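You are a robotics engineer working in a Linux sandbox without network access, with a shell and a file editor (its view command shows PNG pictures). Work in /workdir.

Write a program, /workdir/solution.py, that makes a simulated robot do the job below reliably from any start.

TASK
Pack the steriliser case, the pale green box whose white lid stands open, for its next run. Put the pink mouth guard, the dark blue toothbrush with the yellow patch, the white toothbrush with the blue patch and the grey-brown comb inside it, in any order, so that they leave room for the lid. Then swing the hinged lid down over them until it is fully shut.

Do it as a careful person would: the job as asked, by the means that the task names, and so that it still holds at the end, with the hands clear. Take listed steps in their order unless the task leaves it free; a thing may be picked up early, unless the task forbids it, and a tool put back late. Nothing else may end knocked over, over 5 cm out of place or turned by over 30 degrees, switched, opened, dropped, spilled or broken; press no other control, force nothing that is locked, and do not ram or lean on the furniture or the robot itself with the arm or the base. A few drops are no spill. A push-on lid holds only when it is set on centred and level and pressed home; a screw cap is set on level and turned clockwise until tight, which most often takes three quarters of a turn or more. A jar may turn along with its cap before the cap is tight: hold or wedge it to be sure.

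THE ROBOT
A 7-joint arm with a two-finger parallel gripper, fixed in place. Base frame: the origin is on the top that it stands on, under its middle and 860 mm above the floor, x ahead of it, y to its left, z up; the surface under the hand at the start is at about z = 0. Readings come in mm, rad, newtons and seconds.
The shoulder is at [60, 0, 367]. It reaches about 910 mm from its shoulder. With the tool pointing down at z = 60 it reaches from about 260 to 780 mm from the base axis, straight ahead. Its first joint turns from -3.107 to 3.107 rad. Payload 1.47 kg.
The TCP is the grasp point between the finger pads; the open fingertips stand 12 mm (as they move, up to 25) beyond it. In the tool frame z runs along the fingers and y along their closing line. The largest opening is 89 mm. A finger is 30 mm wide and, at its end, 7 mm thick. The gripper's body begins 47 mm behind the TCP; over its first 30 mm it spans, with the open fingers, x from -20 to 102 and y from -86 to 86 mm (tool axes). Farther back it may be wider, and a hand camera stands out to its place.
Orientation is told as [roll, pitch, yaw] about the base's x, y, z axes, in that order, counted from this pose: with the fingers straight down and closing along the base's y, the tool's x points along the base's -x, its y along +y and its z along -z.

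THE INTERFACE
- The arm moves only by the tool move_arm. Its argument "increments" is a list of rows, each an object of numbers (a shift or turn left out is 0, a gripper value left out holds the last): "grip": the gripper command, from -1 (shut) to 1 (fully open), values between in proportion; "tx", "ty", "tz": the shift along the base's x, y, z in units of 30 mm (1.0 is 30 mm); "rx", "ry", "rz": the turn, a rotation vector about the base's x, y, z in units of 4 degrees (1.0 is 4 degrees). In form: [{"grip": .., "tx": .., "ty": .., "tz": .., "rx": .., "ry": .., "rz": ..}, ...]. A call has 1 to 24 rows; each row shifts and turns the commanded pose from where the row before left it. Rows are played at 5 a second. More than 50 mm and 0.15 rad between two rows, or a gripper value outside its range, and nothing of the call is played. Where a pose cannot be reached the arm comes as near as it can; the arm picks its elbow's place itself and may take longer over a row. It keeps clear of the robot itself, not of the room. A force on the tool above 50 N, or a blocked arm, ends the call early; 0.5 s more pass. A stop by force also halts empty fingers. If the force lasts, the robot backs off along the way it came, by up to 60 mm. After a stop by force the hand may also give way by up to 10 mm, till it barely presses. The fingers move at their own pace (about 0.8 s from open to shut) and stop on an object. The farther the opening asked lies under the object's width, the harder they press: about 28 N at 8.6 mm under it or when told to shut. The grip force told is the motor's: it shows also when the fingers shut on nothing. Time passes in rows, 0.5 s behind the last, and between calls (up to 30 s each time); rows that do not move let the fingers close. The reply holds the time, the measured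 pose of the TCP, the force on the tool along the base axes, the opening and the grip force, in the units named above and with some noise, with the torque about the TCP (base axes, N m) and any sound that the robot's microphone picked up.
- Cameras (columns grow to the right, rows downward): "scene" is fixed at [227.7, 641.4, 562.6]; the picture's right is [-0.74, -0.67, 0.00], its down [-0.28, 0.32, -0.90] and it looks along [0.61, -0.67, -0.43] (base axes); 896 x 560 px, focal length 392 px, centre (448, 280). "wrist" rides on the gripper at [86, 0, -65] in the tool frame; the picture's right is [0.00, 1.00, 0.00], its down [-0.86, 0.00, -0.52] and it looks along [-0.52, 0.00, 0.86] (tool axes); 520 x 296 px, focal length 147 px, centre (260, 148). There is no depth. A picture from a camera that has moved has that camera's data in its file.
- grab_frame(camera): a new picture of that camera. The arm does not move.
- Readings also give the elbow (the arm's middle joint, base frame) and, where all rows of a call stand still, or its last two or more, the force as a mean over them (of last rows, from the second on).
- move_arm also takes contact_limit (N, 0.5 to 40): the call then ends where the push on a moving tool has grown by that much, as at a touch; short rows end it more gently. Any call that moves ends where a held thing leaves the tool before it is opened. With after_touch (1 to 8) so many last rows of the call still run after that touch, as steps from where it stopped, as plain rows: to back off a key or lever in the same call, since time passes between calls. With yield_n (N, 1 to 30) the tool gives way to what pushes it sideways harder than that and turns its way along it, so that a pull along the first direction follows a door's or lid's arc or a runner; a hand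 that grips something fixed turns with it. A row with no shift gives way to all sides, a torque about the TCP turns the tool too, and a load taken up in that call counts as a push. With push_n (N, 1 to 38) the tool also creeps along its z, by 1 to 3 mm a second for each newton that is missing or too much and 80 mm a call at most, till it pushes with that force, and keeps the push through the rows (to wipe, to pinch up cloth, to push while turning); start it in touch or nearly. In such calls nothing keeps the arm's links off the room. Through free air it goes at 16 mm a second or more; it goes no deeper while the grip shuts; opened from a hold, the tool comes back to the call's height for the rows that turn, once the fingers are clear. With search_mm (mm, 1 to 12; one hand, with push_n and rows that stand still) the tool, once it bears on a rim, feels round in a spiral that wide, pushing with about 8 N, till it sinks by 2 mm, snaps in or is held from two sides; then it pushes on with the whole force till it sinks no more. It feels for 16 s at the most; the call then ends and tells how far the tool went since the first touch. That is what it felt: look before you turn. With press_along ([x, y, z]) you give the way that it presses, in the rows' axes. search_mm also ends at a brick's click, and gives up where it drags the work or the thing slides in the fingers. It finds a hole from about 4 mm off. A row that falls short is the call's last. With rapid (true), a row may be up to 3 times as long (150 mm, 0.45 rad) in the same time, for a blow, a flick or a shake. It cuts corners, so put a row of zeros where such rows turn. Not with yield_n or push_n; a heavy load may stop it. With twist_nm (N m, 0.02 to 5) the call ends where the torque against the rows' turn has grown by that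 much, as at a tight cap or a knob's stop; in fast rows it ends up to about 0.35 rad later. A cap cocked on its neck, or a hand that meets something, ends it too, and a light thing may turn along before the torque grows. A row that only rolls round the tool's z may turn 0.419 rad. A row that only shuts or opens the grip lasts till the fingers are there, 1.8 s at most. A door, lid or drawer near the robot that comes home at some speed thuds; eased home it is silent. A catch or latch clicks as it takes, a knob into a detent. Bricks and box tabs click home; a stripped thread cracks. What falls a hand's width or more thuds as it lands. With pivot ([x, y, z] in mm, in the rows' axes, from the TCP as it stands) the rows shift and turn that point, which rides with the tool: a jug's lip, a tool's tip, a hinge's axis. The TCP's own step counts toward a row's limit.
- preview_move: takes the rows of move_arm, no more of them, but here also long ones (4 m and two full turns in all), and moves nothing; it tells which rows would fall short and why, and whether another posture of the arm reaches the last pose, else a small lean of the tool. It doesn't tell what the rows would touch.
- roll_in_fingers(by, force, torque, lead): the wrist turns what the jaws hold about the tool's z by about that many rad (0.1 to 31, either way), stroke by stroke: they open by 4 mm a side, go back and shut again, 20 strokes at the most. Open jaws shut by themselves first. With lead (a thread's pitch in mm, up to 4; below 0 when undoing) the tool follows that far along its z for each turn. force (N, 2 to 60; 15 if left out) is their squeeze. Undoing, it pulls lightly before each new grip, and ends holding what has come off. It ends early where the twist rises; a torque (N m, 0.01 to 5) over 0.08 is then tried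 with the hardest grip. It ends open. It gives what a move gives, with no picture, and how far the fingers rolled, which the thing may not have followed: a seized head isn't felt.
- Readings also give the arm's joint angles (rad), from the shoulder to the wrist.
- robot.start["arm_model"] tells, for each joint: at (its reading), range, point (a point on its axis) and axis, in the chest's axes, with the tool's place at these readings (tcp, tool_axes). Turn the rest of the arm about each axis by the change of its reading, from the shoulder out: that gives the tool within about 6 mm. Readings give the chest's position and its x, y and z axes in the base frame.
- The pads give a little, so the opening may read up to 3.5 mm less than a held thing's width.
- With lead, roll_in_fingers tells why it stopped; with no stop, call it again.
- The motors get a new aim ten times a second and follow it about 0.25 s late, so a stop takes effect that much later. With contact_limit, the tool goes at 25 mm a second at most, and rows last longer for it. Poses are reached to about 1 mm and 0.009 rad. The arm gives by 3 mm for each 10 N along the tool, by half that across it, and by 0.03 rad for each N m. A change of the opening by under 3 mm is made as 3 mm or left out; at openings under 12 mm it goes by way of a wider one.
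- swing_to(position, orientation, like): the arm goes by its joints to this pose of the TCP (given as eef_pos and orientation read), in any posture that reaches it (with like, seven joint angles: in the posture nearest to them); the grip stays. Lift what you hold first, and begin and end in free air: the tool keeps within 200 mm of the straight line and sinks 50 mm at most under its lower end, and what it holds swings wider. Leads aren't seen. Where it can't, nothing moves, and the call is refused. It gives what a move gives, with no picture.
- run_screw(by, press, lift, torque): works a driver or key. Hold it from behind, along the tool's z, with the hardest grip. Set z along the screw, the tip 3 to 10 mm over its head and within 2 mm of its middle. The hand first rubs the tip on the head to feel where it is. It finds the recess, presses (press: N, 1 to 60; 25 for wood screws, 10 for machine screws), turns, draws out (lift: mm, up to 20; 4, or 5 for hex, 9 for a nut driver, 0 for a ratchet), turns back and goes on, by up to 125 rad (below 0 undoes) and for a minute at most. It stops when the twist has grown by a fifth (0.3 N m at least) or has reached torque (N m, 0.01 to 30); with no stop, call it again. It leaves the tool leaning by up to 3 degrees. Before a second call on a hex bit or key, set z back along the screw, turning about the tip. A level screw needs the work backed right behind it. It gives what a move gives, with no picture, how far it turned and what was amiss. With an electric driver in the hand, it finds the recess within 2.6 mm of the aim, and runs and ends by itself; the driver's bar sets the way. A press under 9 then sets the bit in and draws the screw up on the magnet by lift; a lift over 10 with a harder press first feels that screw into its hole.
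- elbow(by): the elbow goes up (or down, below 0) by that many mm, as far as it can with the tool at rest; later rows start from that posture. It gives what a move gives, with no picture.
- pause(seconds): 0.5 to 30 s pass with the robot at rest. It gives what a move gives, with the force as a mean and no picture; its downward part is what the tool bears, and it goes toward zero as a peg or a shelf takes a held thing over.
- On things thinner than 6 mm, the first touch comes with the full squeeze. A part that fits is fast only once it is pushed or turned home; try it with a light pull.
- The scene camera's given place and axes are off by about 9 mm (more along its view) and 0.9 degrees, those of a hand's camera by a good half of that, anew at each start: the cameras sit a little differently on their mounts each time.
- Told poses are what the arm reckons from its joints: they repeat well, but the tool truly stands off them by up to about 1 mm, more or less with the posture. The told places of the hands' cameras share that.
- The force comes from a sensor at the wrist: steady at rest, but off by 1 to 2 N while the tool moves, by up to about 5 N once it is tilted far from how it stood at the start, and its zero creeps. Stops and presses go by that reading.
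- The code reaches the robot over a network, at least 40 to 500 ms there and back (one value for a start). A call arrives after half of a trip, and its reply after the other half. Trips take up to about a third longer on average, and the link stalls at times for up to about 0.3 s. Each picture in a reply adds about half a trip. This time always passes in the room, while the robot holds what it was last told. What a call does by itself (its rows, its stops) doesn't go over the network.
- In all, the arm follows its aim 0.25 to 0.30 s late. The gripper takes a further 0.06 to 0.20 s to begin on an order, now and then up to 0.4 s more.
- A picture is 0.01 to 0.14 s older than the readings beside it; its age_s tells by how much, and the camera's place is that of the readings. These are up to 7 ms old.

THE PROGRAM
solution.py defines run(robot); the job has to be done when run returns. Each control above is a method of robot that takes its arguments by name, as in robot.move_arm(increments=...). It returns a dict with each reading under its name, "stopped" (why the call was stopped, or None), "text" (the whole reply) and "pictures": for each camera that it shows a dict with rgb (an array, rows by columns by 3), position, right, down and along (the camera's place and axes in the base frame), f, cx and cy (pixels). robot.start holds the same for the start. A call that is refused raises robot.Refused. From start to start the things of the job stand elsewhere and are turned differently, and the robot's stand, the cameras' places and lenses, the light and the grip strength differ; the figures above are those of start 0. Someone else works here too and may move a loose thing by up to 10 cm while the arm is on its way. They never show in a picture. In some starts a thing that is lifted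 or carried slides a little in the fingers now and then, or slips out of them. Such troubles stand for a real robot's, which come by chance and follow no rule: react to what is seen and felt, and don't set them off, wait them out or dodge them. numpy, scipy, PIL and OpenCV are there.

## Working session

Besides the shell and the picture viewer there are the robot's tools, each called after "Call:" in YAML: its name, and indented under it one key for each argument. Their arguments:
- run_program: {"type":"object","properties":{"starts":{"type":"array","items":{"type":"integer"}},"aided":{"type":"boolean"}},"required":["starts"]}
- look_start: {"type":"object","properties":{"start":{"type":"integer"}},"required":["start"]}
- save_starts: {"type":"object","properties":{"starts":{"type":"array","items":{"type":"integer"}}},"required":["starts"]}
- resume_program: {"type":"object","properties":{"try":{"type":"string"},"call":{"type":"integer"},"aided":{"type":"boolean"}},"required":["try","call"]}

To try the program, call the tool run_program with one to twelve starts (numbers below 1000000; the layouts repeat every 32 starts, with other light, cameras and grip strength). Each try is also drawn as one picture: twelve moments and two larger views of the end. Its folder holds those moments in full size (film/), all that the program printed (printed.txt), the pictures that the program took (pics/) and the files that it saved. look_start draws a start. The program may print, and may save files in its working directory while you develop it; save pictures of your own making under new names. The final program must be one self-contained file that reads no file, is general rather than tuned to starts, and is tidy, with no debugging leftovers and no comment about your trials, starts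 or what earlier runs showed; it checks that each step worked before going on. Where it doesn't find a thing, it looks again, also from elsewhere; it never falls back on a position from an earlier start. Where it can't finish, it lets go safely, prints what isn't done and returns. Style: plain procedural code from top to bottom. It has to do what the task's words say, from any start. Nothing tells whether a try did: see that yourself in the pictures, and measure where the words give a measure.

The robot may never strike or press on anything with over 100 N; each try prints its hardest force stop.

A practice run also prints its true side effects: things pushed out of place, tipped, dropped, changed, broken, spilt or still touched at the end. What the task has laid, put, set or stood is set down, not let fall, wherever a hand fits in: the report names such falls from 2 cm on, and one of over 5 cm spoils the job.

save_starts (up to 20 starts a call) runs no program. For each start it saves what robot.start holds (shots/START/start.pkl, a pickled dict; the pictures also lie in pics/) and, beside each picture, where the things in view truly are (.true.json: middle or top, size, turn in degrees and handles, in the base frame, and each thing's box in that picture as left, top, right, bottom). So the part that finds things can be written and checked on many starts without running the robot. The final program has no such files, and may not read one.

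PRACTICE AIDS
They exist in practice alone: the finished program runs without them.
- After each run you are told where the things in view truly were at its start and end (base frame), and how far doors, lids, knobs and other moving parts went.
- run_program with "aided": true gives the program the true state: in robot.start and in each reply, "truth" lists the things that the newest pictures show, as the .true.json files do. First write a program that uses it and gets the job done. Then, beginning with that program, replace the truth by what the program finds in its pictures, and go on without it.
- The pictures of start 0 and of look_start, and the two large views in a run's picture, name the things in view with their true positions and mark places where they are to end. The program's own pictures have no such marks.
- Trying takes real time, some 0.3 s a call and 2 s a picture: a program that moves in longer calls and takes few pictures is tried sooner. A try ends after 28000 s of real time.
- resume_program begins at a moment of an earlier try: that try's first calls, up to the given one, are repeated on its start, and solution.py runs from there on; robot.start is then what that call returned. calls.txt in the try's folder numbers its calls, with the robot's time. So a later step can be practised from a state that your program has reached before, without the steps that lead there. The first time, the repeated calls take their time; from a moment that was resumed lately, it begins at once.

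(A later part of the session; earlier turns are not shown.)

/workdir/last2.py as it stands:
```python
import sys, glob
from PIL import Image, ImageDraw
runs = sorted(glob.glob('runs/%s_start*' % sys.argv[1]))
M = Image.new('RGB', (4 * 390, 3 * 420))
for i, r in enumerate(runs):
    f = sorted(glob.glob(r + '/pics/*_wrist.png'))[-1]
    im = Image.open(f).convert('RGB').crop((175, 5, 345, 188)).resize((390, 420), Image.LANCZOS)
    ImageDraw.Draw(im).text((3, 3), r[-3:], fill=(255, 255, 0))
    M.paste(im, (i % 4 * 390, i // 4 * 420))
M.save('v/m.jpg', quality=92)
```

Call:
run_program:
  starts: [160,161,162,163,164,165,166,167,168,169,170]

```text
start 160: the program ran to its end; ended at 335 s after 137 calls; force stops 0; side effects: none; picture: runs/034_start160/film.png
truly, at the start (base frame, mm): mouth guard middle [341.0, 127.0, 6.0], turned -28.0 degrees; UV steriliser middle [535.0, -299.0, 38.0], turned -96.0 degrees; toothbrush middle [592.0, -49.0, 6.0], turned -92.0 degrees; toothbrush middle [559.0, 13.0, 6.0], turned -92.0 degrees; comb middle [749.0, 34.0, 3.0], turned 102.0 degrees; UV steriliser lid middle [622.0, -306.0, 147.0], turned to 103.5 degrees (shut 0.0, open 105.0)
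truly, at the end (base frame, mm): UV steriliser middle [536.0, -299.0, 38.0], turned -96.0 degrees; UV steriliser lid middle [530.0, -297.0, 79.0], turned to -0.0 degrees (shut 0.0, open 105.0); UV steriliser start button middle [465.0, -336.0, 39.0], slid to -0.0 (shut 0.0, open 3.0); UV steriliser cord middle [577.0, -391.0, 12.0]; UV steriliser plug middle [501.0, -477.0, 21.0], turned 170.0 degrees; red gel nail stand middle [350.0, -230.0, 13.0], turned 180.0 degrees; nail lamp start button middle [280.0, -440.0, 94.0], slid to -0.0 (shut 0.0, open 3.0); brass hoop middle [710.0, -280.0, 3.0], turned 180.0 degrees; nail lamp middle [280.0, -438.0, 46.0], turned 180.0 degrees; gold ring middle [720.0, -190.0, 3.0], turned 180.0 degrees; teal gel nail stand middle [250.0, -180.0, 13.0], turned 180.0 degrees; ultrasonic bath start button middle [815.0, -333.0, 55.0], slid to -0.0 (shut 0.0, open 3.0); nail polish bottle middle [170.0, -270.0, 36.0], turned 180.0 degrees; ultrasonic bath lid middle [850.0, -423.0, 114.0], turned to -0.0 degrees (shut 0.0, open 105.0); silver bangle middle [810.0, -250.0, 4.0], turned 180.0 degrees; nail polish bottle middle [150.0, -210.0, 36.0], turned -160.0 degrees
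truly, parts that move: UV steriliser lid turns from 0 (shut) to 105 (open) degrees: 103.5 at the start, -0 to 104.3 on the way, -0 at the end; UV steriliser start button slides from 0 (shut) to 3 (open) mm: -0 at the start, -0 to -0 on the way, -0 at the end; nail lamp start button slides from 0 (shut) to 3 (open) mm: -0 at the start, -0 to -0 on the way, -0 at the end; ultrasonic bath start button slides from 0 (shut) to 3 (open) mm: -0 at the start, -0 to -0 on the way, -0 at the end; ultrasonic bath lid turns from 0 (shut) to 105 (open) degrees: -0 at the start, -0 to -0 on the way, -0 at the end; nail drawer slides from 0 (shut) to 400 (open) mm: 0 at the start, 0 to 0 on the way, 0 at the end; battery drawer slides from 0 (shut) to 400 (open) mm: 0 at the start, 0 to 0 on the way, 0 at the end
The case is packed and its lid is shut.

start 161: the program ran to its end; ended at 312 s after 144 calls; force stops 0; side effects: none; picture: runs/034_start161/film.png
truly, at the start (base frame, mm): mouth guard middle [210.0, 124.0, 6.0], turned -79.0 degrees; UV steriliser middle [457.0, 156.0, 35.0], turned 131.0 degrees; toothbrush middle [383.0, 314.0, 6.0], turned -47.0 degrees; toothbrush middle [315.0, 334.0, 6.0], turned -47.0 degrees; comb middle [199.0, 371.0, 3.0], turned -132.0 degrees; UV steriliser lid middle [395.0, 101.0, 145.0], turned to 100.1 degrees (shut 0.0, open 105.0)
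truly, at the end (base frame, mm): UV steriliser middle [457.0, 156.0, 35.0], turned 131.0 degrees; UV steriliser lid middle [462.0, 160.0, 76.0], turned to -0.0 degrees (shut 0.0, open 105.0); UV steriliser plug middle [421.0, 42.0, 22.0], turned -134.0 degrees; UV steriliser cord middle [405.0, 73.0, 10.0]; gold ring middle [573.0, 304.0, 3.0], turned -135.0 degrees; brass hoop middle [629.0, 233.0, 3.0], turned -135.0 degrees; ultrasonic bath start button middle [741.0, 270.0, 55.0], slid to -0.0 (shut 0.0, open 3.0); red gel nail stand middle [339.0, 14.0, 13.0], turned -135.0 degrees; silver bangle middle [679.0, 325.0, 4.0], turned -135.0 degrees; ultrasonic bath lid middle [829.0, 231.0, 114.0], turned to -0.0 degrees (shut 0.0, open 105.0); water jug middle [643.0, 474.0, 73.0], turned 115.0 degrees; ultrasonic bath middle [826.0, 235.0, 55.0], turned -135.0 degrees; nail lamp start button middle [438.0, -184.0, 94.0], slid to -0.0 (shut 0.0, open 3.0); teal gel nail stand middle [233.0, -21.0, 13.0], turned -135.0 degrees; nail lamp middle [437.0, -182.0, 46.0], turned -135.0 degrees
truly, parts that move: UV steriliser lid turns from 0 (shut) to 105 (open) degrees: 100.1 at the start, -0 to 100.3 on the way, -0 at the end; UV steriliser start button slides from 0 (shut) to 3 (open) mm: -0 at the start, -0 to -0 on the way, -0 at the end; ultrasonic bath start button slides from 0 (shut) to 3 (open) mm: -0 at the start, -0 to -0 on the way, -0 at the end; nail lamp start button slides from 0 (shut) to 3 (open) mm: -0 at the start, -0 to -0 on the way, -0 at the end; ultrasonic bath lid turns from 0 (shut) to 105 (open) degrees: -0 at the start, -0 to -0 on the way, -0 at the end; wax warmer dial turns from 0 (shut) to 240 (open) degrees: 0 at the start, 0 to 0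 on the way, 0 at the end
The case is packed and its lid is shut.

start 162: the program ran to its end; ended at 339 s after 145 calls; force stops 0; side effects: uv box plug tipped; picture: runs/034_start162/film.png
truly, at the start (base frame, mm): mouth guard middle [238.0, 387.0, 6.0], turned -29.0 degrees; UV steriliser middle [457.0, 161.0, 38.0], turned 128.0 degrees; toothbrush middle [383.0, 314.0, 6.0], turned -47.0 degrees; toothbrush middle [315.0, 334.0, 6.0], turned -47.0 degrees; comb middle [389.0, 565.0, 3.0], turned -106.0 degrees; UV steriliser lid middle [387.0, 109.0, 147.0], turned to 104.3 degrees (shut 0.0, open 105.0); UV steriliser plug middle [423.0, 45.0, 22.0], turned -135.0 degrees; UV steriliser cord middle [448.0, 86.0, 19.0]; red gel nail stand middle [339.0, 14.0, 13.0], turned -135.0 degrees
truly, at the end (base frame, mm): UV steriliser middle [457.0, 160.0, 38.0], turned 129.0 degrees; UV steriliser lid middle [462.0, 165.0, 79.0], turned to -0.0 degrees (shut 0.0, open 105.0); UV steriliser cord middle [448.0, 82.0, 18.0]; gold ring middle [573.0, 304.0, 3.0], turned -135.0 degrees; brass hoop middle [629.0, 233.0, 3.0], turned -135.0 degrees; UV steriliser plug middle [376.0, 33.0, 28.0], turned -66.0 degrees; ultrasonic bath start button middle [741.0, 270.0, 55.0], slid to -0.0 (shut 0.0, open 3.0); red gel nail stand middle [323.0, 24.0, 13.0], turned -121.0 degrees; silver bangle middle [679.0, 325.0, 4.0], turned -135.0 degrees; ultrasonic bath lid middle [829.0, 231.0, 114.0], turned to -0.0 degrees (shut 0.0, open 105.0); water jug middle [643.0, 474.0, 73.0], turned 115.0 degrees; ultrasonic bath middle [826.0, 235.0, 55.0], turned -135.0 degrees; nail lamp start button middle [438.0, -184.0, 94.0], slid to -0.0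 (shut 0.0, open 3.0); teal gel nail stand middle [233.0, -21.0, 13.0], turned -135.0 degrees; nail lamp middle [437.0, -182.0, 46.0], turned -135.0 degrees
truly, parts that move: UV steriliser lid turns from 0 (shut) to 105 (open) degrees: 104.3 at the start, -0 to 105 on the way, -0 at the end; ultrasonic bath start button slides from 0 (shut) to 3 (open) mm: -0 at the start, -0 to -0 on the way, -0 at the end; nail lamp start button slides from 0 (shut) to 3 (open) mm: -0 at the start, -0 to -0 on the way, -0 at the end; ultrasonic bath lid turns from 0 (shut) to 105 (open) degrees: -0 at the start, -0 to -0 on the way, -0 at the end; UV steriliser start button slides from 0 (shut) to 3 (open) mm: -0 at the start, -0 to -0 on the way, -0 at the end
The case is packed and its lid is shut.

start 163: the program ran to its end; ended at 358 s after 151 calls; force stops 0; side effects: none; picture: runs/034_start163/film.png
truly, at the start (base frame, mm): mouth guard middle [252.0, 179.0, 6.0], turned -67.0 degrees; UV steriliser middle [491.0, 138.0, 35.0], turned 129.0 degrees; toothbrush middle [383.0, 314.0, 6.0], turned -47.0 degrees; toothbrush middle [315.0, 334.0, 6.0], turned -47.0 degrees; comb middle [130.0, 310.0, 3.0], turned -132.0 degrees; UV steriliser lid middle [427.0, 86.0, 145.0], turned to 100.1 degrees (shut 0.0, open 105.0); nail lamp start button middle [438.0, -184.0, 94.0], slid to -0.0 (shut 0.0, open 3.0); sun lotion bottle middle [640.0, -138.0, 681.0], turned -128.0 degrees; make-up remover bottle middle [700.0, -78.0, 674.0], turned -135.0 degrees; nail lamp middle [437.0, -182.0, 46.0], turned -135.0 degrees; nail lamp plug middle [526.0, -342.0, 130.0], turned -135.0 degrees; red gel nail stand middle [339.0, 14.0, 13.0], turned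 -135.0 degrees; nail polish bottle middle [240.0, -141.0, 36.0], turned -135.0 degrees; UV steriliser cord middle [513.0, 31.0, 21.0]; sonic fluid bottle middle [760.0, -18.0, 666.0], turned -142.0 degrees
truly, at the end (base frame, mm): UV steriliser middle [491.0, 138.0, 35.0], turned 129.0 degrees; UV steriliser lid middle [496.0, 142.0, 76.0], turned to -0.0 degrees (shut 0.0, open 105.0); UV steriliser cord middle [513.0, 31.0, 21.0]; brass hoop middle [629.0, 233.0, 3.0], turned -135.0 degrees; gold ring middle [573.0, 304.0, 3.0], turned -135.0 degrees; ultrasonic bath start button middle [741.0, 270.0, 55.0], slid to -0.0 (shut 0.0, open 3.0); UV steriliser plug middle [615.0, -49.0, 22.0], turned -133.0 degrees; silver bangle middle [679.0, 325.0, 4.0], turned -135.0 degrees; ultrasonic bath lid middle [829.0, 231.0, 114.0], turned to -0.0 degrees (shut 0.0, open 105.0); red gel nail stand middle [339.0, 14.0, 13.0], turned -135.0 degrees; ultrasonic bath middle [826.0, 235.0, 55.0], turned -135.0 degrees; water jug middle [643.0, 474.0, 73.0], turned 115.0 degrees; nail lamp start button middle [438.0, -184.0, 94.0], slid to -0.0 (shut 0.0, open 3.0); nail lamp middle [437.0, -182.0, 46.0], turned -135.0 degrees; teal gel nail stand middle [233.0, -21.0, 13.0], turned -135.0 degrees; ultrasonic bath plug middle [929.0, 61.0, 130.0], turned -135.0 degrees
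truly, parts that move: UV steriliser lid turns from 0 (shut) to 105 (open) degrees: 100.1 at the start, -0 to 100.3 on the way, -0 at the end; nail lamp start button slides from 0 (shut) to 3 (open) mm: -0 at the start, -0 to -0 on the way, -0 at the end; wax warmer dial turns from 0 (shut) to 240 (open) degrees: 0 at the start, 0 to 0 on the way, 0 at the end; ultrasonic bath start button slides from 0 (shut) to 3 (open) mm: -0 at the start, -0 to -0 on the way, -0 at the end; ultrasonic bath lid turns from 0 (shut) to 105 (open) degrees: -0 at the start, -0 to -0 on the way, -0 at the end; UV steriliser start button slides from 0 (shut) to 3 (open) mm: -0 at the start, -0 to -0 on the way, -0 at the end
The case is packed and its lid is shut.

start 164: the program ran to its end; ended at 313 s after 142 calls; force stops 0; side effects: none; picture: runs/034_start164/film.png
truly, at the start (base frame, mm): mouth guard middle [264.0, 92.0, 6.0], turned 153.0 degrees; UV steriliser middle [474.0, -206.0, 35.0], turned -117.0 degrees; toothbrush middle [492.0, -49.0, 6.0], turned -92.0 degrees; toothbrush middle [459.0, 13.0, 6.0], turned -92.0 degrees; comb middle [654.0, 53.0, 3.0], turned 5.0 degrees; UV steriliser lid middle [547.0, -244.0, 145.0], turned to 100.1 degrees (shut 0.0, open 105.0); nail lamp start button middle [180.0, -440.0, 94.0], slid to -0.0 (shut 0.0, open 3.0); nail lamp middle [180.0, -438.0, 46.0], turned 180.0 degrees; nail lamp plug middle [130.0, -614.0, 130.0], turned 180.0 degrees; sun lotion bottle middle [355.0, -550.0, 681.0], turned -173.0 degrees; make-up remover bottle middle [440.0, -550.0, 674.0], turned 180.0 degrees; nail lamp cord middle [146.0, -575.0, 29.0]; UV steriliser start button middle [394.0, -216.0, 35.0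], slid to -0.0 (shut 0.0, open 3.0); red gel nail stand middle [250.0, -230.0, 13.0], turned 180.0 degrees; sonic fluid bottle middle [525.0, -550.0, 666.0], turned 173.0 degrees; UV steriliser plug middle [548.0, -306.0, 22.0], turned -179.0 degrees
truly, at the end (base frame, mm): UV steriliser middle [476.0, -207.0, 35.0], turned -117.0 degrees; UV steriliser lid middle [470.0, -204.0, 76.0], turned to -0.0 degrees (shut 0.0, open 105.0); UV steriliser start button middle [396.0, -217.0, 35.0], slid to -0.0 (shut 0.0, open 3.0); UV steriliser cord middle [538.0, -275.0, 32.0]; UV steriliser plug middle [548.0, -306.0, 22.0], turned -179.0 degrees; gold ring middle [620.0, -190.0, 3.0], turned 180.0 degrees; red gel nail stand middle [250.0, -230.0, 13.0], turned 180.0 degrees; brass hoop middle [610.0, -280.0, 3.0], turned 180.0 degrees; ultrasonic bath start button middle [715.0, -333.0, 55.0], slid to -0.0 (shut 0.0, open 3.0); silver bangle middle [710.0, -250.0, 4.0], turned 180.0 degrees; teal gel nail stand middle [150.0, -180.0, 13.0], turned 180.0 degrees; nail lamp start button middle [180.0, -440.0, 94.0], slid to -0.0 (shut 0.0, open 3.0); water jug middle [790.0, -120.0, 73.0], turned 70.0 degrees; ultrasonic bath lid middle [750.0, -423.0, 114.0], turned to -0.0 degrees (shut 0.0, open 105.0); nail lamp middle [180.0, -438.0, 46.0], turned 180.0 degrees; ultrasonic bath middle [750.0, -419.0, 55.0], turned 180.0 degrees
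truly, parts that move: UV steriliser lid turns from 0 (shut) to 105 (open) degrees: 100.1 at the start, -0 to 104.1 on the way, -0 at the end; nail lamp start button slides from 0 (shut) to 3 (open) mm: -0 at the start, -0 to -0 on the way, -0 at the end; UV steriliser start button slides from 0 (shut) to 3 (open) mm: -0 at the start, -0 to -0 on the way, -0 at the end; ultrasonic bath lid turns from 0 (shut) to 105 (open) degrees: -0 at the start, -0 to -0 on the way, -0 at the end; ultrasonic bath start button slides from 0 (shut) to 3 (open) mm: -0 at the start, -0 to -0 on the way, -0 at the end; nail drawer slides from 0 (shut) to 400 (open) mm: 0 at the start, 0 to 0 on the way, 0 at the end
The case is packed and its lid is shut.

start 165: the program ran to its end; ended at 353 s after 164 calls; force stops 0; side effects: none; picture: runs/034_start165/film.png
truly, at the start (base frame, mm): mouth guard middle [226.0, -191.0, 6.0], turned 60.0 degrees; UV steriliser middle [191.0, -505.0, 35.0], turned -140.0 degrees; toothbrush middle [384.0, -454.0, 6.0], turned -137.0 degrees; toothbrush middle [405.0, -386.0, 6.0], turned -137.0 degrees; comb middle [611.0, -481.0, 3.0], turned -114.0 degrees; UV steriliser lid middle [245.0, -568.0, 145.0], turned to 100.1 degrees (shut 0.0, open 105.0); red gel nail stand middle [85.0, -410.0, 13.0], turned 135.0 degrees; UV steriliser plug middle [195.0, -613.0, 22.0], turned 134.0 degrees; sun lotion bottle middle [-67.0, -711.0, 681.0], turned 142.0 degrees; teal gel nail stand middle [49.0, -304.0, 13.0], turned 135.0 degrees
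truly, at the end (base frame, mm): UV steriliser middle [191.0, -505.0, 35.0], turned -140.0 degrees; UV steriliser lid middle [187.0, -500.0, 76.0], turned to -0.0 degrees (shut 0.0, open 105.0); UV steriliser cord middle [256.0, -579.0, 36.0]; UV steriliser plug middle [195.0, -613.0, 22.0], turned 134.0 degrees; red gel nail stand middle [85.0, -410.0, 13.0], turned 135.0 degrees; teal gel nail stand middle [49.0, -304.0, 13.0], turned 135.0 degrees; nail lamp middle [-112.0, -508.0, 46.0], turned 135.0 degrees; brass hoop middle [304.0, -700.0, 3.0], turned 135.0 degrees; nail polish bottle middle [-71.0, -311.0, 36.0], turned 135.0 degrees; gold ring middle [375.0, -643.0, 3.0], turned 135.0 degrees; nail polish bottle middle [-42.0, -255.0, 36.0], turned 155.0 degrees; ultrasonic bath start button middle [341.0, -812.0, 55.0], slid to -0.0 (shut 0.0, open 3.0); silver bangle middle [396.0, -750.0, 4.0], turned 135.0 degrees
truly, parts that move: UV steriliser lid turns from 0 (shut) to 105 (open) degrees: 100.1 at the start, -0 to 100.3 on the way, -0 at the end; nail lamp start button slides from 0 (shut) to 3 (open) mm: -0 at the start, -0 to -0 on the way, -0 at the end; ultrasonic bath lid turns from 0 (shut) to 105 (open) degrees: -0 at the start, -0 to -0 on the way, -0 at the end; ultrasonic bath start button slides from 0 (shut) to 3 (open) mm: -0 at the start, -0 to -0 on the way, -0 at the end; nail drawer slides from 0 (shut) to 400 (open) mm: 0 at the start, 0 to 0 on the way, 0 at the end; wax warmer dial turns from 0 (shut) to 240 (open) degrees: 0 at the start, 0 to 0 on the way, 0 at the end; battery drawer slides from 0 (shut) to 400 (open) mm: 0 at the start, 0 to 0 on the way, 0 at the end; UV steriliser start button slides from 0 (shut) to 3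 (open) mm: -0 at the start, -0 to -0 on the way, -0 at the end
The white toothbrush slipped out of the fingers.
The case is packed and its lid is shut.

start 166: the program ran to its end; ended at 416 s after 178 calls; force stops 0; side effects: none; picture: runs/034_start166/film.png
truly, at the start (base frame, mm): mouth guard middle [191.0, -79.0, 6.0], turned 174.0 degrees; UV steriliser middle [395.0, -274.0, 38.0], turned 70.0 degrees; toothbrush middle [442.0, -49.0, 6.0], turned -92.0 degrees; toothbrush middle [409.0, 13.0, 6.0], turned -92.0 degrees; comb middle [585.0, 90.0, 3.0], turned -145.0 degrees; UV steriliser lid middle [318.0, -243.0, 148.0], turned to 100.7 degrees (shut 0.0, open 105.0); gold ring middle [570.0, -190.0, 3.0], turned 180.0 degrees; UV steriliser cord middle [355.0, -342.0, 19.0]; brass hoop middle [560.0, -280.0, 3.0], turned 180.0 degrees; red gel nail stand middle [200.0, -230.0, 13.0], turned 180.0 degrees
truly, at the end (base frame, mm): UV steriliser middle [395.0, -274.0, 38.0], turned 70.0 degrees; UV steriliser lid middle [401.0, -275.0, 79.0], turned to -0.0 degrees (shut 0.0, open 105.0); UV steriliser cord middle [354.0, -342.0, 19.0]; brass hoop middle [560.0, -280.0, 3.0], turned 180.0 degrees; UV steriliser plug middle [350.0, -465.0, 21.0], turned 179.0 degrees; gold ring middle [570.0, -190.0, 3.0], turned 180.0 degrees; ultrasonic bath start button middle [665.0, -333.0, 55.0], slid to -0.0 (shut 0.0, open 3.0); ultrasonic bath lid middle [700.0, -423.0, 114.0], turned to -0.0 degrees (shut 0.0, open 105.0); silver bangle middle [660.0, -250.0, 4.0], turned 180.0 degrees; red gel nail stand middle [200.0, -230.0, 13.0], turned 180.0 degrees; ultrasonic bath middle [700.0, -419.0, 55.0], turned 180.0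 degrees; nail lamp start button middle [130.0, -440.0, 94.0], slid to -0.0 (shut 0.0, open 3.0); water jug middle [740.0, -120.0, 73.0], turned 70.0 degrees; nail lamp middle [130.0, -438.0, 46.0], turned 180.0 degrees; ultrasonic bath plug middle [650.0, -614.0, 130.0], turned 180.0 degrees; teal gel nail stand middle [100.0, -180.0, 13.0], turned 180.0 degrees
truly, parts that move: UV steriliser lid turns from 0 (shut) to 105 (open) degrees: 100.7 at the start, -0 to 101.3 on the way, -0 at the end; ultrasonic bath start button slides from 0 (shut) to 3 (open) mm: -0 at the start, -0 to -0 on the way, -0 at the end; ultrasonic bath lid turns from 0 (shut) to 105 (open) degrees: -0 at the start, -0 to -0 on the way, -0 at the end; nail lamp start button slides from 0 (shut) to 3 (open) mm: -0 at the start, -0 to -0 on the way, -0 at the end; nail drawer slides from 0 (shut) to 400 (open) mm: 0 at the start, 0 to 0 on the way, 0 at the end; UV steriliser start button slides from 0 (shut) to 3 (open) mm: -0 at the start, -0 to -0 on the way, -0 at the end; battery drawer slides from 0 (shut) to 400 (open) mm: 0 at the start, 0 to 0 on the way, 0 at the end
The comb slipped out of the fingers.
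The case is packed and its lid is shut.

start 167: the program ran to its end; ended at 324 s after 139 calls; force stops 0; side effects: none; picture: runs/034_start167/film.png
truly, at the start (base frame, mm): mouth guard middle [97.0, -187.0, 6.0], turned 20.0 degrees; UV steriliser middle [121.0, -487.0, 35.0], turned 87.0 degrees; toothbrush middle [314.0, -383.0, 6.0], turned -137.0 degrees; toothbrush middle [334.0, -315.0, 6.0], turned -137.0 degrees; comb middle [389.0, -199.0, 3.0], turned -31.0 degrees; UV steriliser lid middle [38.0, -483.0, 145.0], turned to 100.1 degrees (shut 0.0, open 105.0)
truly, at the end (base frame, mm): UV steriliser middle [121.0, -487.0, 35.0], turned 87.0 degrees; UV steriliser lid middle [127.0, -488.0, 76.0], turned to -0.0 degrees (shut 0.0, open 105.0); UV steriliser cord middle [26.0, -539.0, 14.0]; brass hoop middle [233.0, -629.0, 3.0], turned 135.0 degrees; gold ring middle [304.0, -573.0, 3.0], turned 135.0 degrees; red gel nail stand middle [14.0, -339.0, 13.0], turned 135.0 degrees; UV steriliser plug middle [-49.0, -616.0, 22.0], turned 135.0 degrees; silver bangle middle [325.0, -679.0, 4.0], turned 135.0 degrees; ultrasonic bath lid middle [231.0, -829.0, 114.0], turned to -0.0 degrees (shut 0.0, open 105.0); nail lamp start button middle [-184.0, -438.0, 94.0], slid to -0.0 (shut 0.0, open 3.0); water jug middle [474.0, -643.0, 73.0], turned 25.0 degrees; teal gel nail stand middle [-21.0, -233.0, 13.0], turned 135.0 degrees; ultrasonic bath middle [234.0, -826.0, 55.0], turned 135.0 degrees; nail lamp middle [-182.0, -437.0, 46.0], turned 135.0 degrees
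truly, parts that move: UV steriliser lid turns from 0 (shut) to 105 (open) degrees: 100.1 at the start, -0 to 100.3 on the way, -0 at the end; UV steriliser start button slides from 0 (shut) to 3 (open) mm: -0 at the start, -0 to -0 on the way, -0 at the end; ultrasonic bath start button slides from 0 (shut) to 3 (open) mm: -0 at the start, -0 to -0 on the way, -0 at the end; nail lamp start button slides from 0 (shut) to 3 (open) mm: -0 at the start, -0 to -0 on the way, -0 at the end; ultrasonic bath lid turns from 0 (shut) to 105 (open) degrees: -0 at the start, -0 to -0 on the way, -0 at the end; wax warmer dial turns from 0 (shut) to 240 (open) degrees: 0 at the start, 0 to 0 on the way, 0 at the end
The case is packed and its lid is shut.

start 168: the program ran to its end; ended at 382 s after 180 calls; force stops 0; side effects: none; picture: runs/034_start168/film.png
truly, at the start (base frame, mm): mouth guard middle [286.0, 383.0, 6.0], turned -154.0 degrees; UV steriliser middle [462.0, 112.0, 35.0], turned 145.0 degrees; toothbrush middle [348.0, 278.0, 6.0], turned -47.0 degrees; toothbrush middle [280.0, 299.0, 6.0], turned -47.0 degrees; comb middle [394.0, 537.0, 3.0], turned 41.0 degrees; UV steriliser lid middle [414.0, 45.0, 145.0], turned to 100.1 degrees (shut 0.0, open 105.0); UV steriliser start button middle [464.0, 193.0, 35.0], slid to -0.0 (shut 0.0, open 3.0); water jug middle [608.0, 439.0, 73.0], turned 115.0 degrees; gold ring middle [537.0, 269.0, 3.0], turned -135.0 degrees
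truly, at the end (base frame, mm): UV steriliser middle [462.0, 112.0, 35.0], turned 145.0 degrees; UV steriliser lid middle [466.0, 118.0, 76.0], turned to -0.0 degrees (shut 0.0, open 105.0); brass hoop middle [594.0, 198.0, 3.0], turned -135.0 degrees; UV steriliser cord middle [476.0, -3.0, 18.0]; gold ring middle [537.0, 269.0, 3.0], turned -135.0 degrees; ultrasonic bath start button middle [706.0, 235.0, 55.0], slid to -0.0 (shut 0.0, open 3.0); silver bangle middle [643.0, 290.0, 4.0], turned -135.0 degrees; UV steriliser plug middle [580.0, -84.0, 22.0], turned -133.0 degrees; ultrasonic bath lid middle [794.0, 196.0, 114.0], turned to -0.0 degrees (shut 0.0, open 105.0); red gel nail stand middle [304.0, -21.0, 13.0], turned -135.0 degrees; water jug middle [608.0, 439.0, 73.0], turned 115.0 degrees; ultrasonic bath middle [791.0, 199.0, 55.0], turned -135.0 degrees; nail lamp start button middle [403.0, -219.0, 94.0], slid to -0.0 (shut 0.0, open 3.0); nail lamp middle [402.0, -218.0, 46.0], turned -135.0 degrees; teal gel nail stand middle [198.0, -57.0, 13.0], turned -135.0 degrees; ultrasonic bath plug middle [894.0, 26.0, 130.0], turned -135.0 degrees
truly, parts that move: UV steriliser lid turns from 0 (shut) to 105 (open) degrees: 100.1 at the start, -0 to 100.3 on the way, -0 at the end; UV steriliser start button slides from 0 (shut) to 3 (open) mm: -0 at the start, -0 to -0 on the way, -0 at the end; ultrasonic bath start button slides from 0 (shut) to 3 (open) mm: -0 at the start, -0 to -0 on the way, -0 at the end; ultrasonic bath lid turns from 0 (shut) to 105 (open) degrees: -0 at the start, -0 to -0 on the way, -0 at the end; nail lamp start button slides from 0 (shut) to 3 (open) mm: -0 at the start, -0 to -0 on the way, -0 at the end; nail drawer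 slides from 0 (shut) to 400 (open) mm: 0 at the start, 0 to 0 on the way, 0 at the end
The comb slipped out of the fingers.
The case is packed and its lid is shut.

start 169: the program ran to its end; ended at 350 s after 148 calls; force stops 0; side effects: none; picture: runs/034_start169/film.png
truly, at the start (base frame, mm): mouth guard middle [177.0, 355.0, 6.0], turned 71.0 degrees; UV steriliser middle [469.0, 179.0, 35.0], turned 164.0 degrees; toothbrush middle [383.0, 314.0, 6.0], turned -47.0 degrees; toothbrush middle [315.0, 334.0, 6.0], turned -47.0 degrees; comb middle [367.0, 463.0, 3.0], turned 59.0 degrees; UV steriliser lid middle [446.0, 98.0, 145.0], turned to 100.7 degrees (shut 0.0, open 105.0); UV steriliser start button middle [445.0, 255.0, 35.0], slid to -0.0 (shut 0.0, open 3.0)
truly, at the end (base frame, mm): UV steriliser middle [469.0, 178.0, 35.0], turned 165.0 degrees; UV steriliser lid middle [471.0, 184.0, 76.0], turned to -0.0 degrees (shut 0.0, open 105.0); gold ring middle [573.0, 304.0, 3.0], turned -135.0 degrees; brass hoop middle [629.0, 233.0, 3.0], turned -135.0 degrees; UV steriliser cord middle [499.0, 37.0, 10.0]; ultrasonic bath start button middle [741.0, 270.0, 55.0], slid to -0.0 (shut 0.0, open 3.0); silver bangle middle [679.0, 325.0, 4.0], turned -135.0 degrees; red gel nail stand middle [339.0, 14.0, 13.0], turned -135.0 degrees; water jug middle [643.0, 474.0, 73.0], turned 115.0 degrees; UV steriliser plug middle [608.0, -36.0, 21.0], turned -112.0 degrees; ultrasonic bath lid middle [829.0, 231.0, 114.0], turned to -0.0 degrees (shut 0.0, open 105.0); ultrasonic bath middle [826.0, 235.0, 55.0], turned -135.0 degrees; teal gel nail stand middle [233.0, -21.0, 13.0], turned -135.0 degrees; nail lamp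 start button middle [438.0, -184.0, 94.0], slid to -0.0 (shut 0.0, open 3.0)
truly, parts that move: UV steriliser lid turns from 0 (shut) to 105 (open) degrees: 100.7 at the start, -0 to 103.8 on the way, -0 at the end; UV steriliser start button slides from 0 (shut) to 3 (open) mm: -0 at the start, -0 to -0 on the way, -0 at the end; ultrasonic bath start button slides from 0 (shut) to 3 (open) mm: -0 at the start, -0 to -0 on the way, -0 at the end; nail lamp start button slides from 0 (shut) to 3 (open) mm: -0 at the start, -0 to -0 on the way, -0 at the end; ultrasonic bath lid turns from 0 (shut) to 105 (open) degrees: -0 at the start, -0 to -0 on the way, -0 at the end
The case is packed and its lid is shut.

start 170: the program ran to its end; ended at 330 s after 139 calls; force stops 0; side effects: none; picture: runs/034_start170/film.png
truly, at the start (base frame, mm): mouth guard middle [236.0, 219.0, 6.0], turned -36.0 degrees; UV steriliser middle [409.0, 192.0, 35.0], turned -127.0 degrees; toothbrush middle [383.0, 314.0, 6.0], turned -47.0 degrees; toothbrush middle [315.0, 334.0, 6.0], turned -47.0 degrees; comb middle [426.0, 515.0, 3.0], turned 88.0 degrees; UV steriliser lid middle [474.0, 142.0, 145.0], turned to 100.0 degrees (shut 0.0, open 105.0); UV steriliser start button middle [328.0, 197.0, 35.0], slid to -0.0 (shut 0.0, open 3.0)
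truly, at the end (base frame, mm): UV steriliser middle [409.0, 192.0, 35.0], turned -127.0 degrees; UV steriliser lid middle [404.0, 196.0, 76.0], turned to -0.0 degrees (shut 0.0, open 105.0); UV steriliser start button middle [329.0, 197.0, 35.0], slid to -0.0 (shut 0.0, open 3.0); UV steriliser cord middle [473.0, 121.0, 44.0]; UV steriliser plug middle [476.0, 82.0, 22.0], turned -136.0 degrees; red gel nail stand middle [339.0, 14.0, 13.0], turned -135.0 degrees; gold ring middle [573.0, 304.0, 3.0], turned -135.0 degrees; brass hoop middle [629.0, 233.0, 3.0], turned -135.0 degrees; teal gel nail stand middle [233.0, -21.0, 13.0], turned -135.0 degrees; silver bangle middle [679.0, 325.0, 4.0], turned -135.0 degrees; water jug middle [643.0, 474.0, 73.0], turned 115.0 degrees; ultrasonic bath start button middle [741.0, 270.0, 55.0], slid to -0.0 (shut 0.0, open 3.0)
truly, parts that move: UV steriliser lid turns from 0 (shut) to 105 (open) degrees: 100 at the start, -0 to 100.4 on the way, -0 at the end; UV steriliser start button slides from 0 (shut) to 3 (open) mm: -0 at the start, -0 to -0 on the way, -0 at the end; ultrasonic bath start button slides from 0 (shut) to 3 (open) mm: -0 at the start, -0 to -0 on the way, -0 at the end; ultrasonic bath lid turns from 0 (shut) to 105 (open) degrees: -0 at the start, -0 to -0 on the way, -0 at the end
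The comb slipped out of the fingers.
The case is packed and its lid is shut.
```

```bash
cd /workdir; ./py last2.py 034
```

```text
(no output)
```

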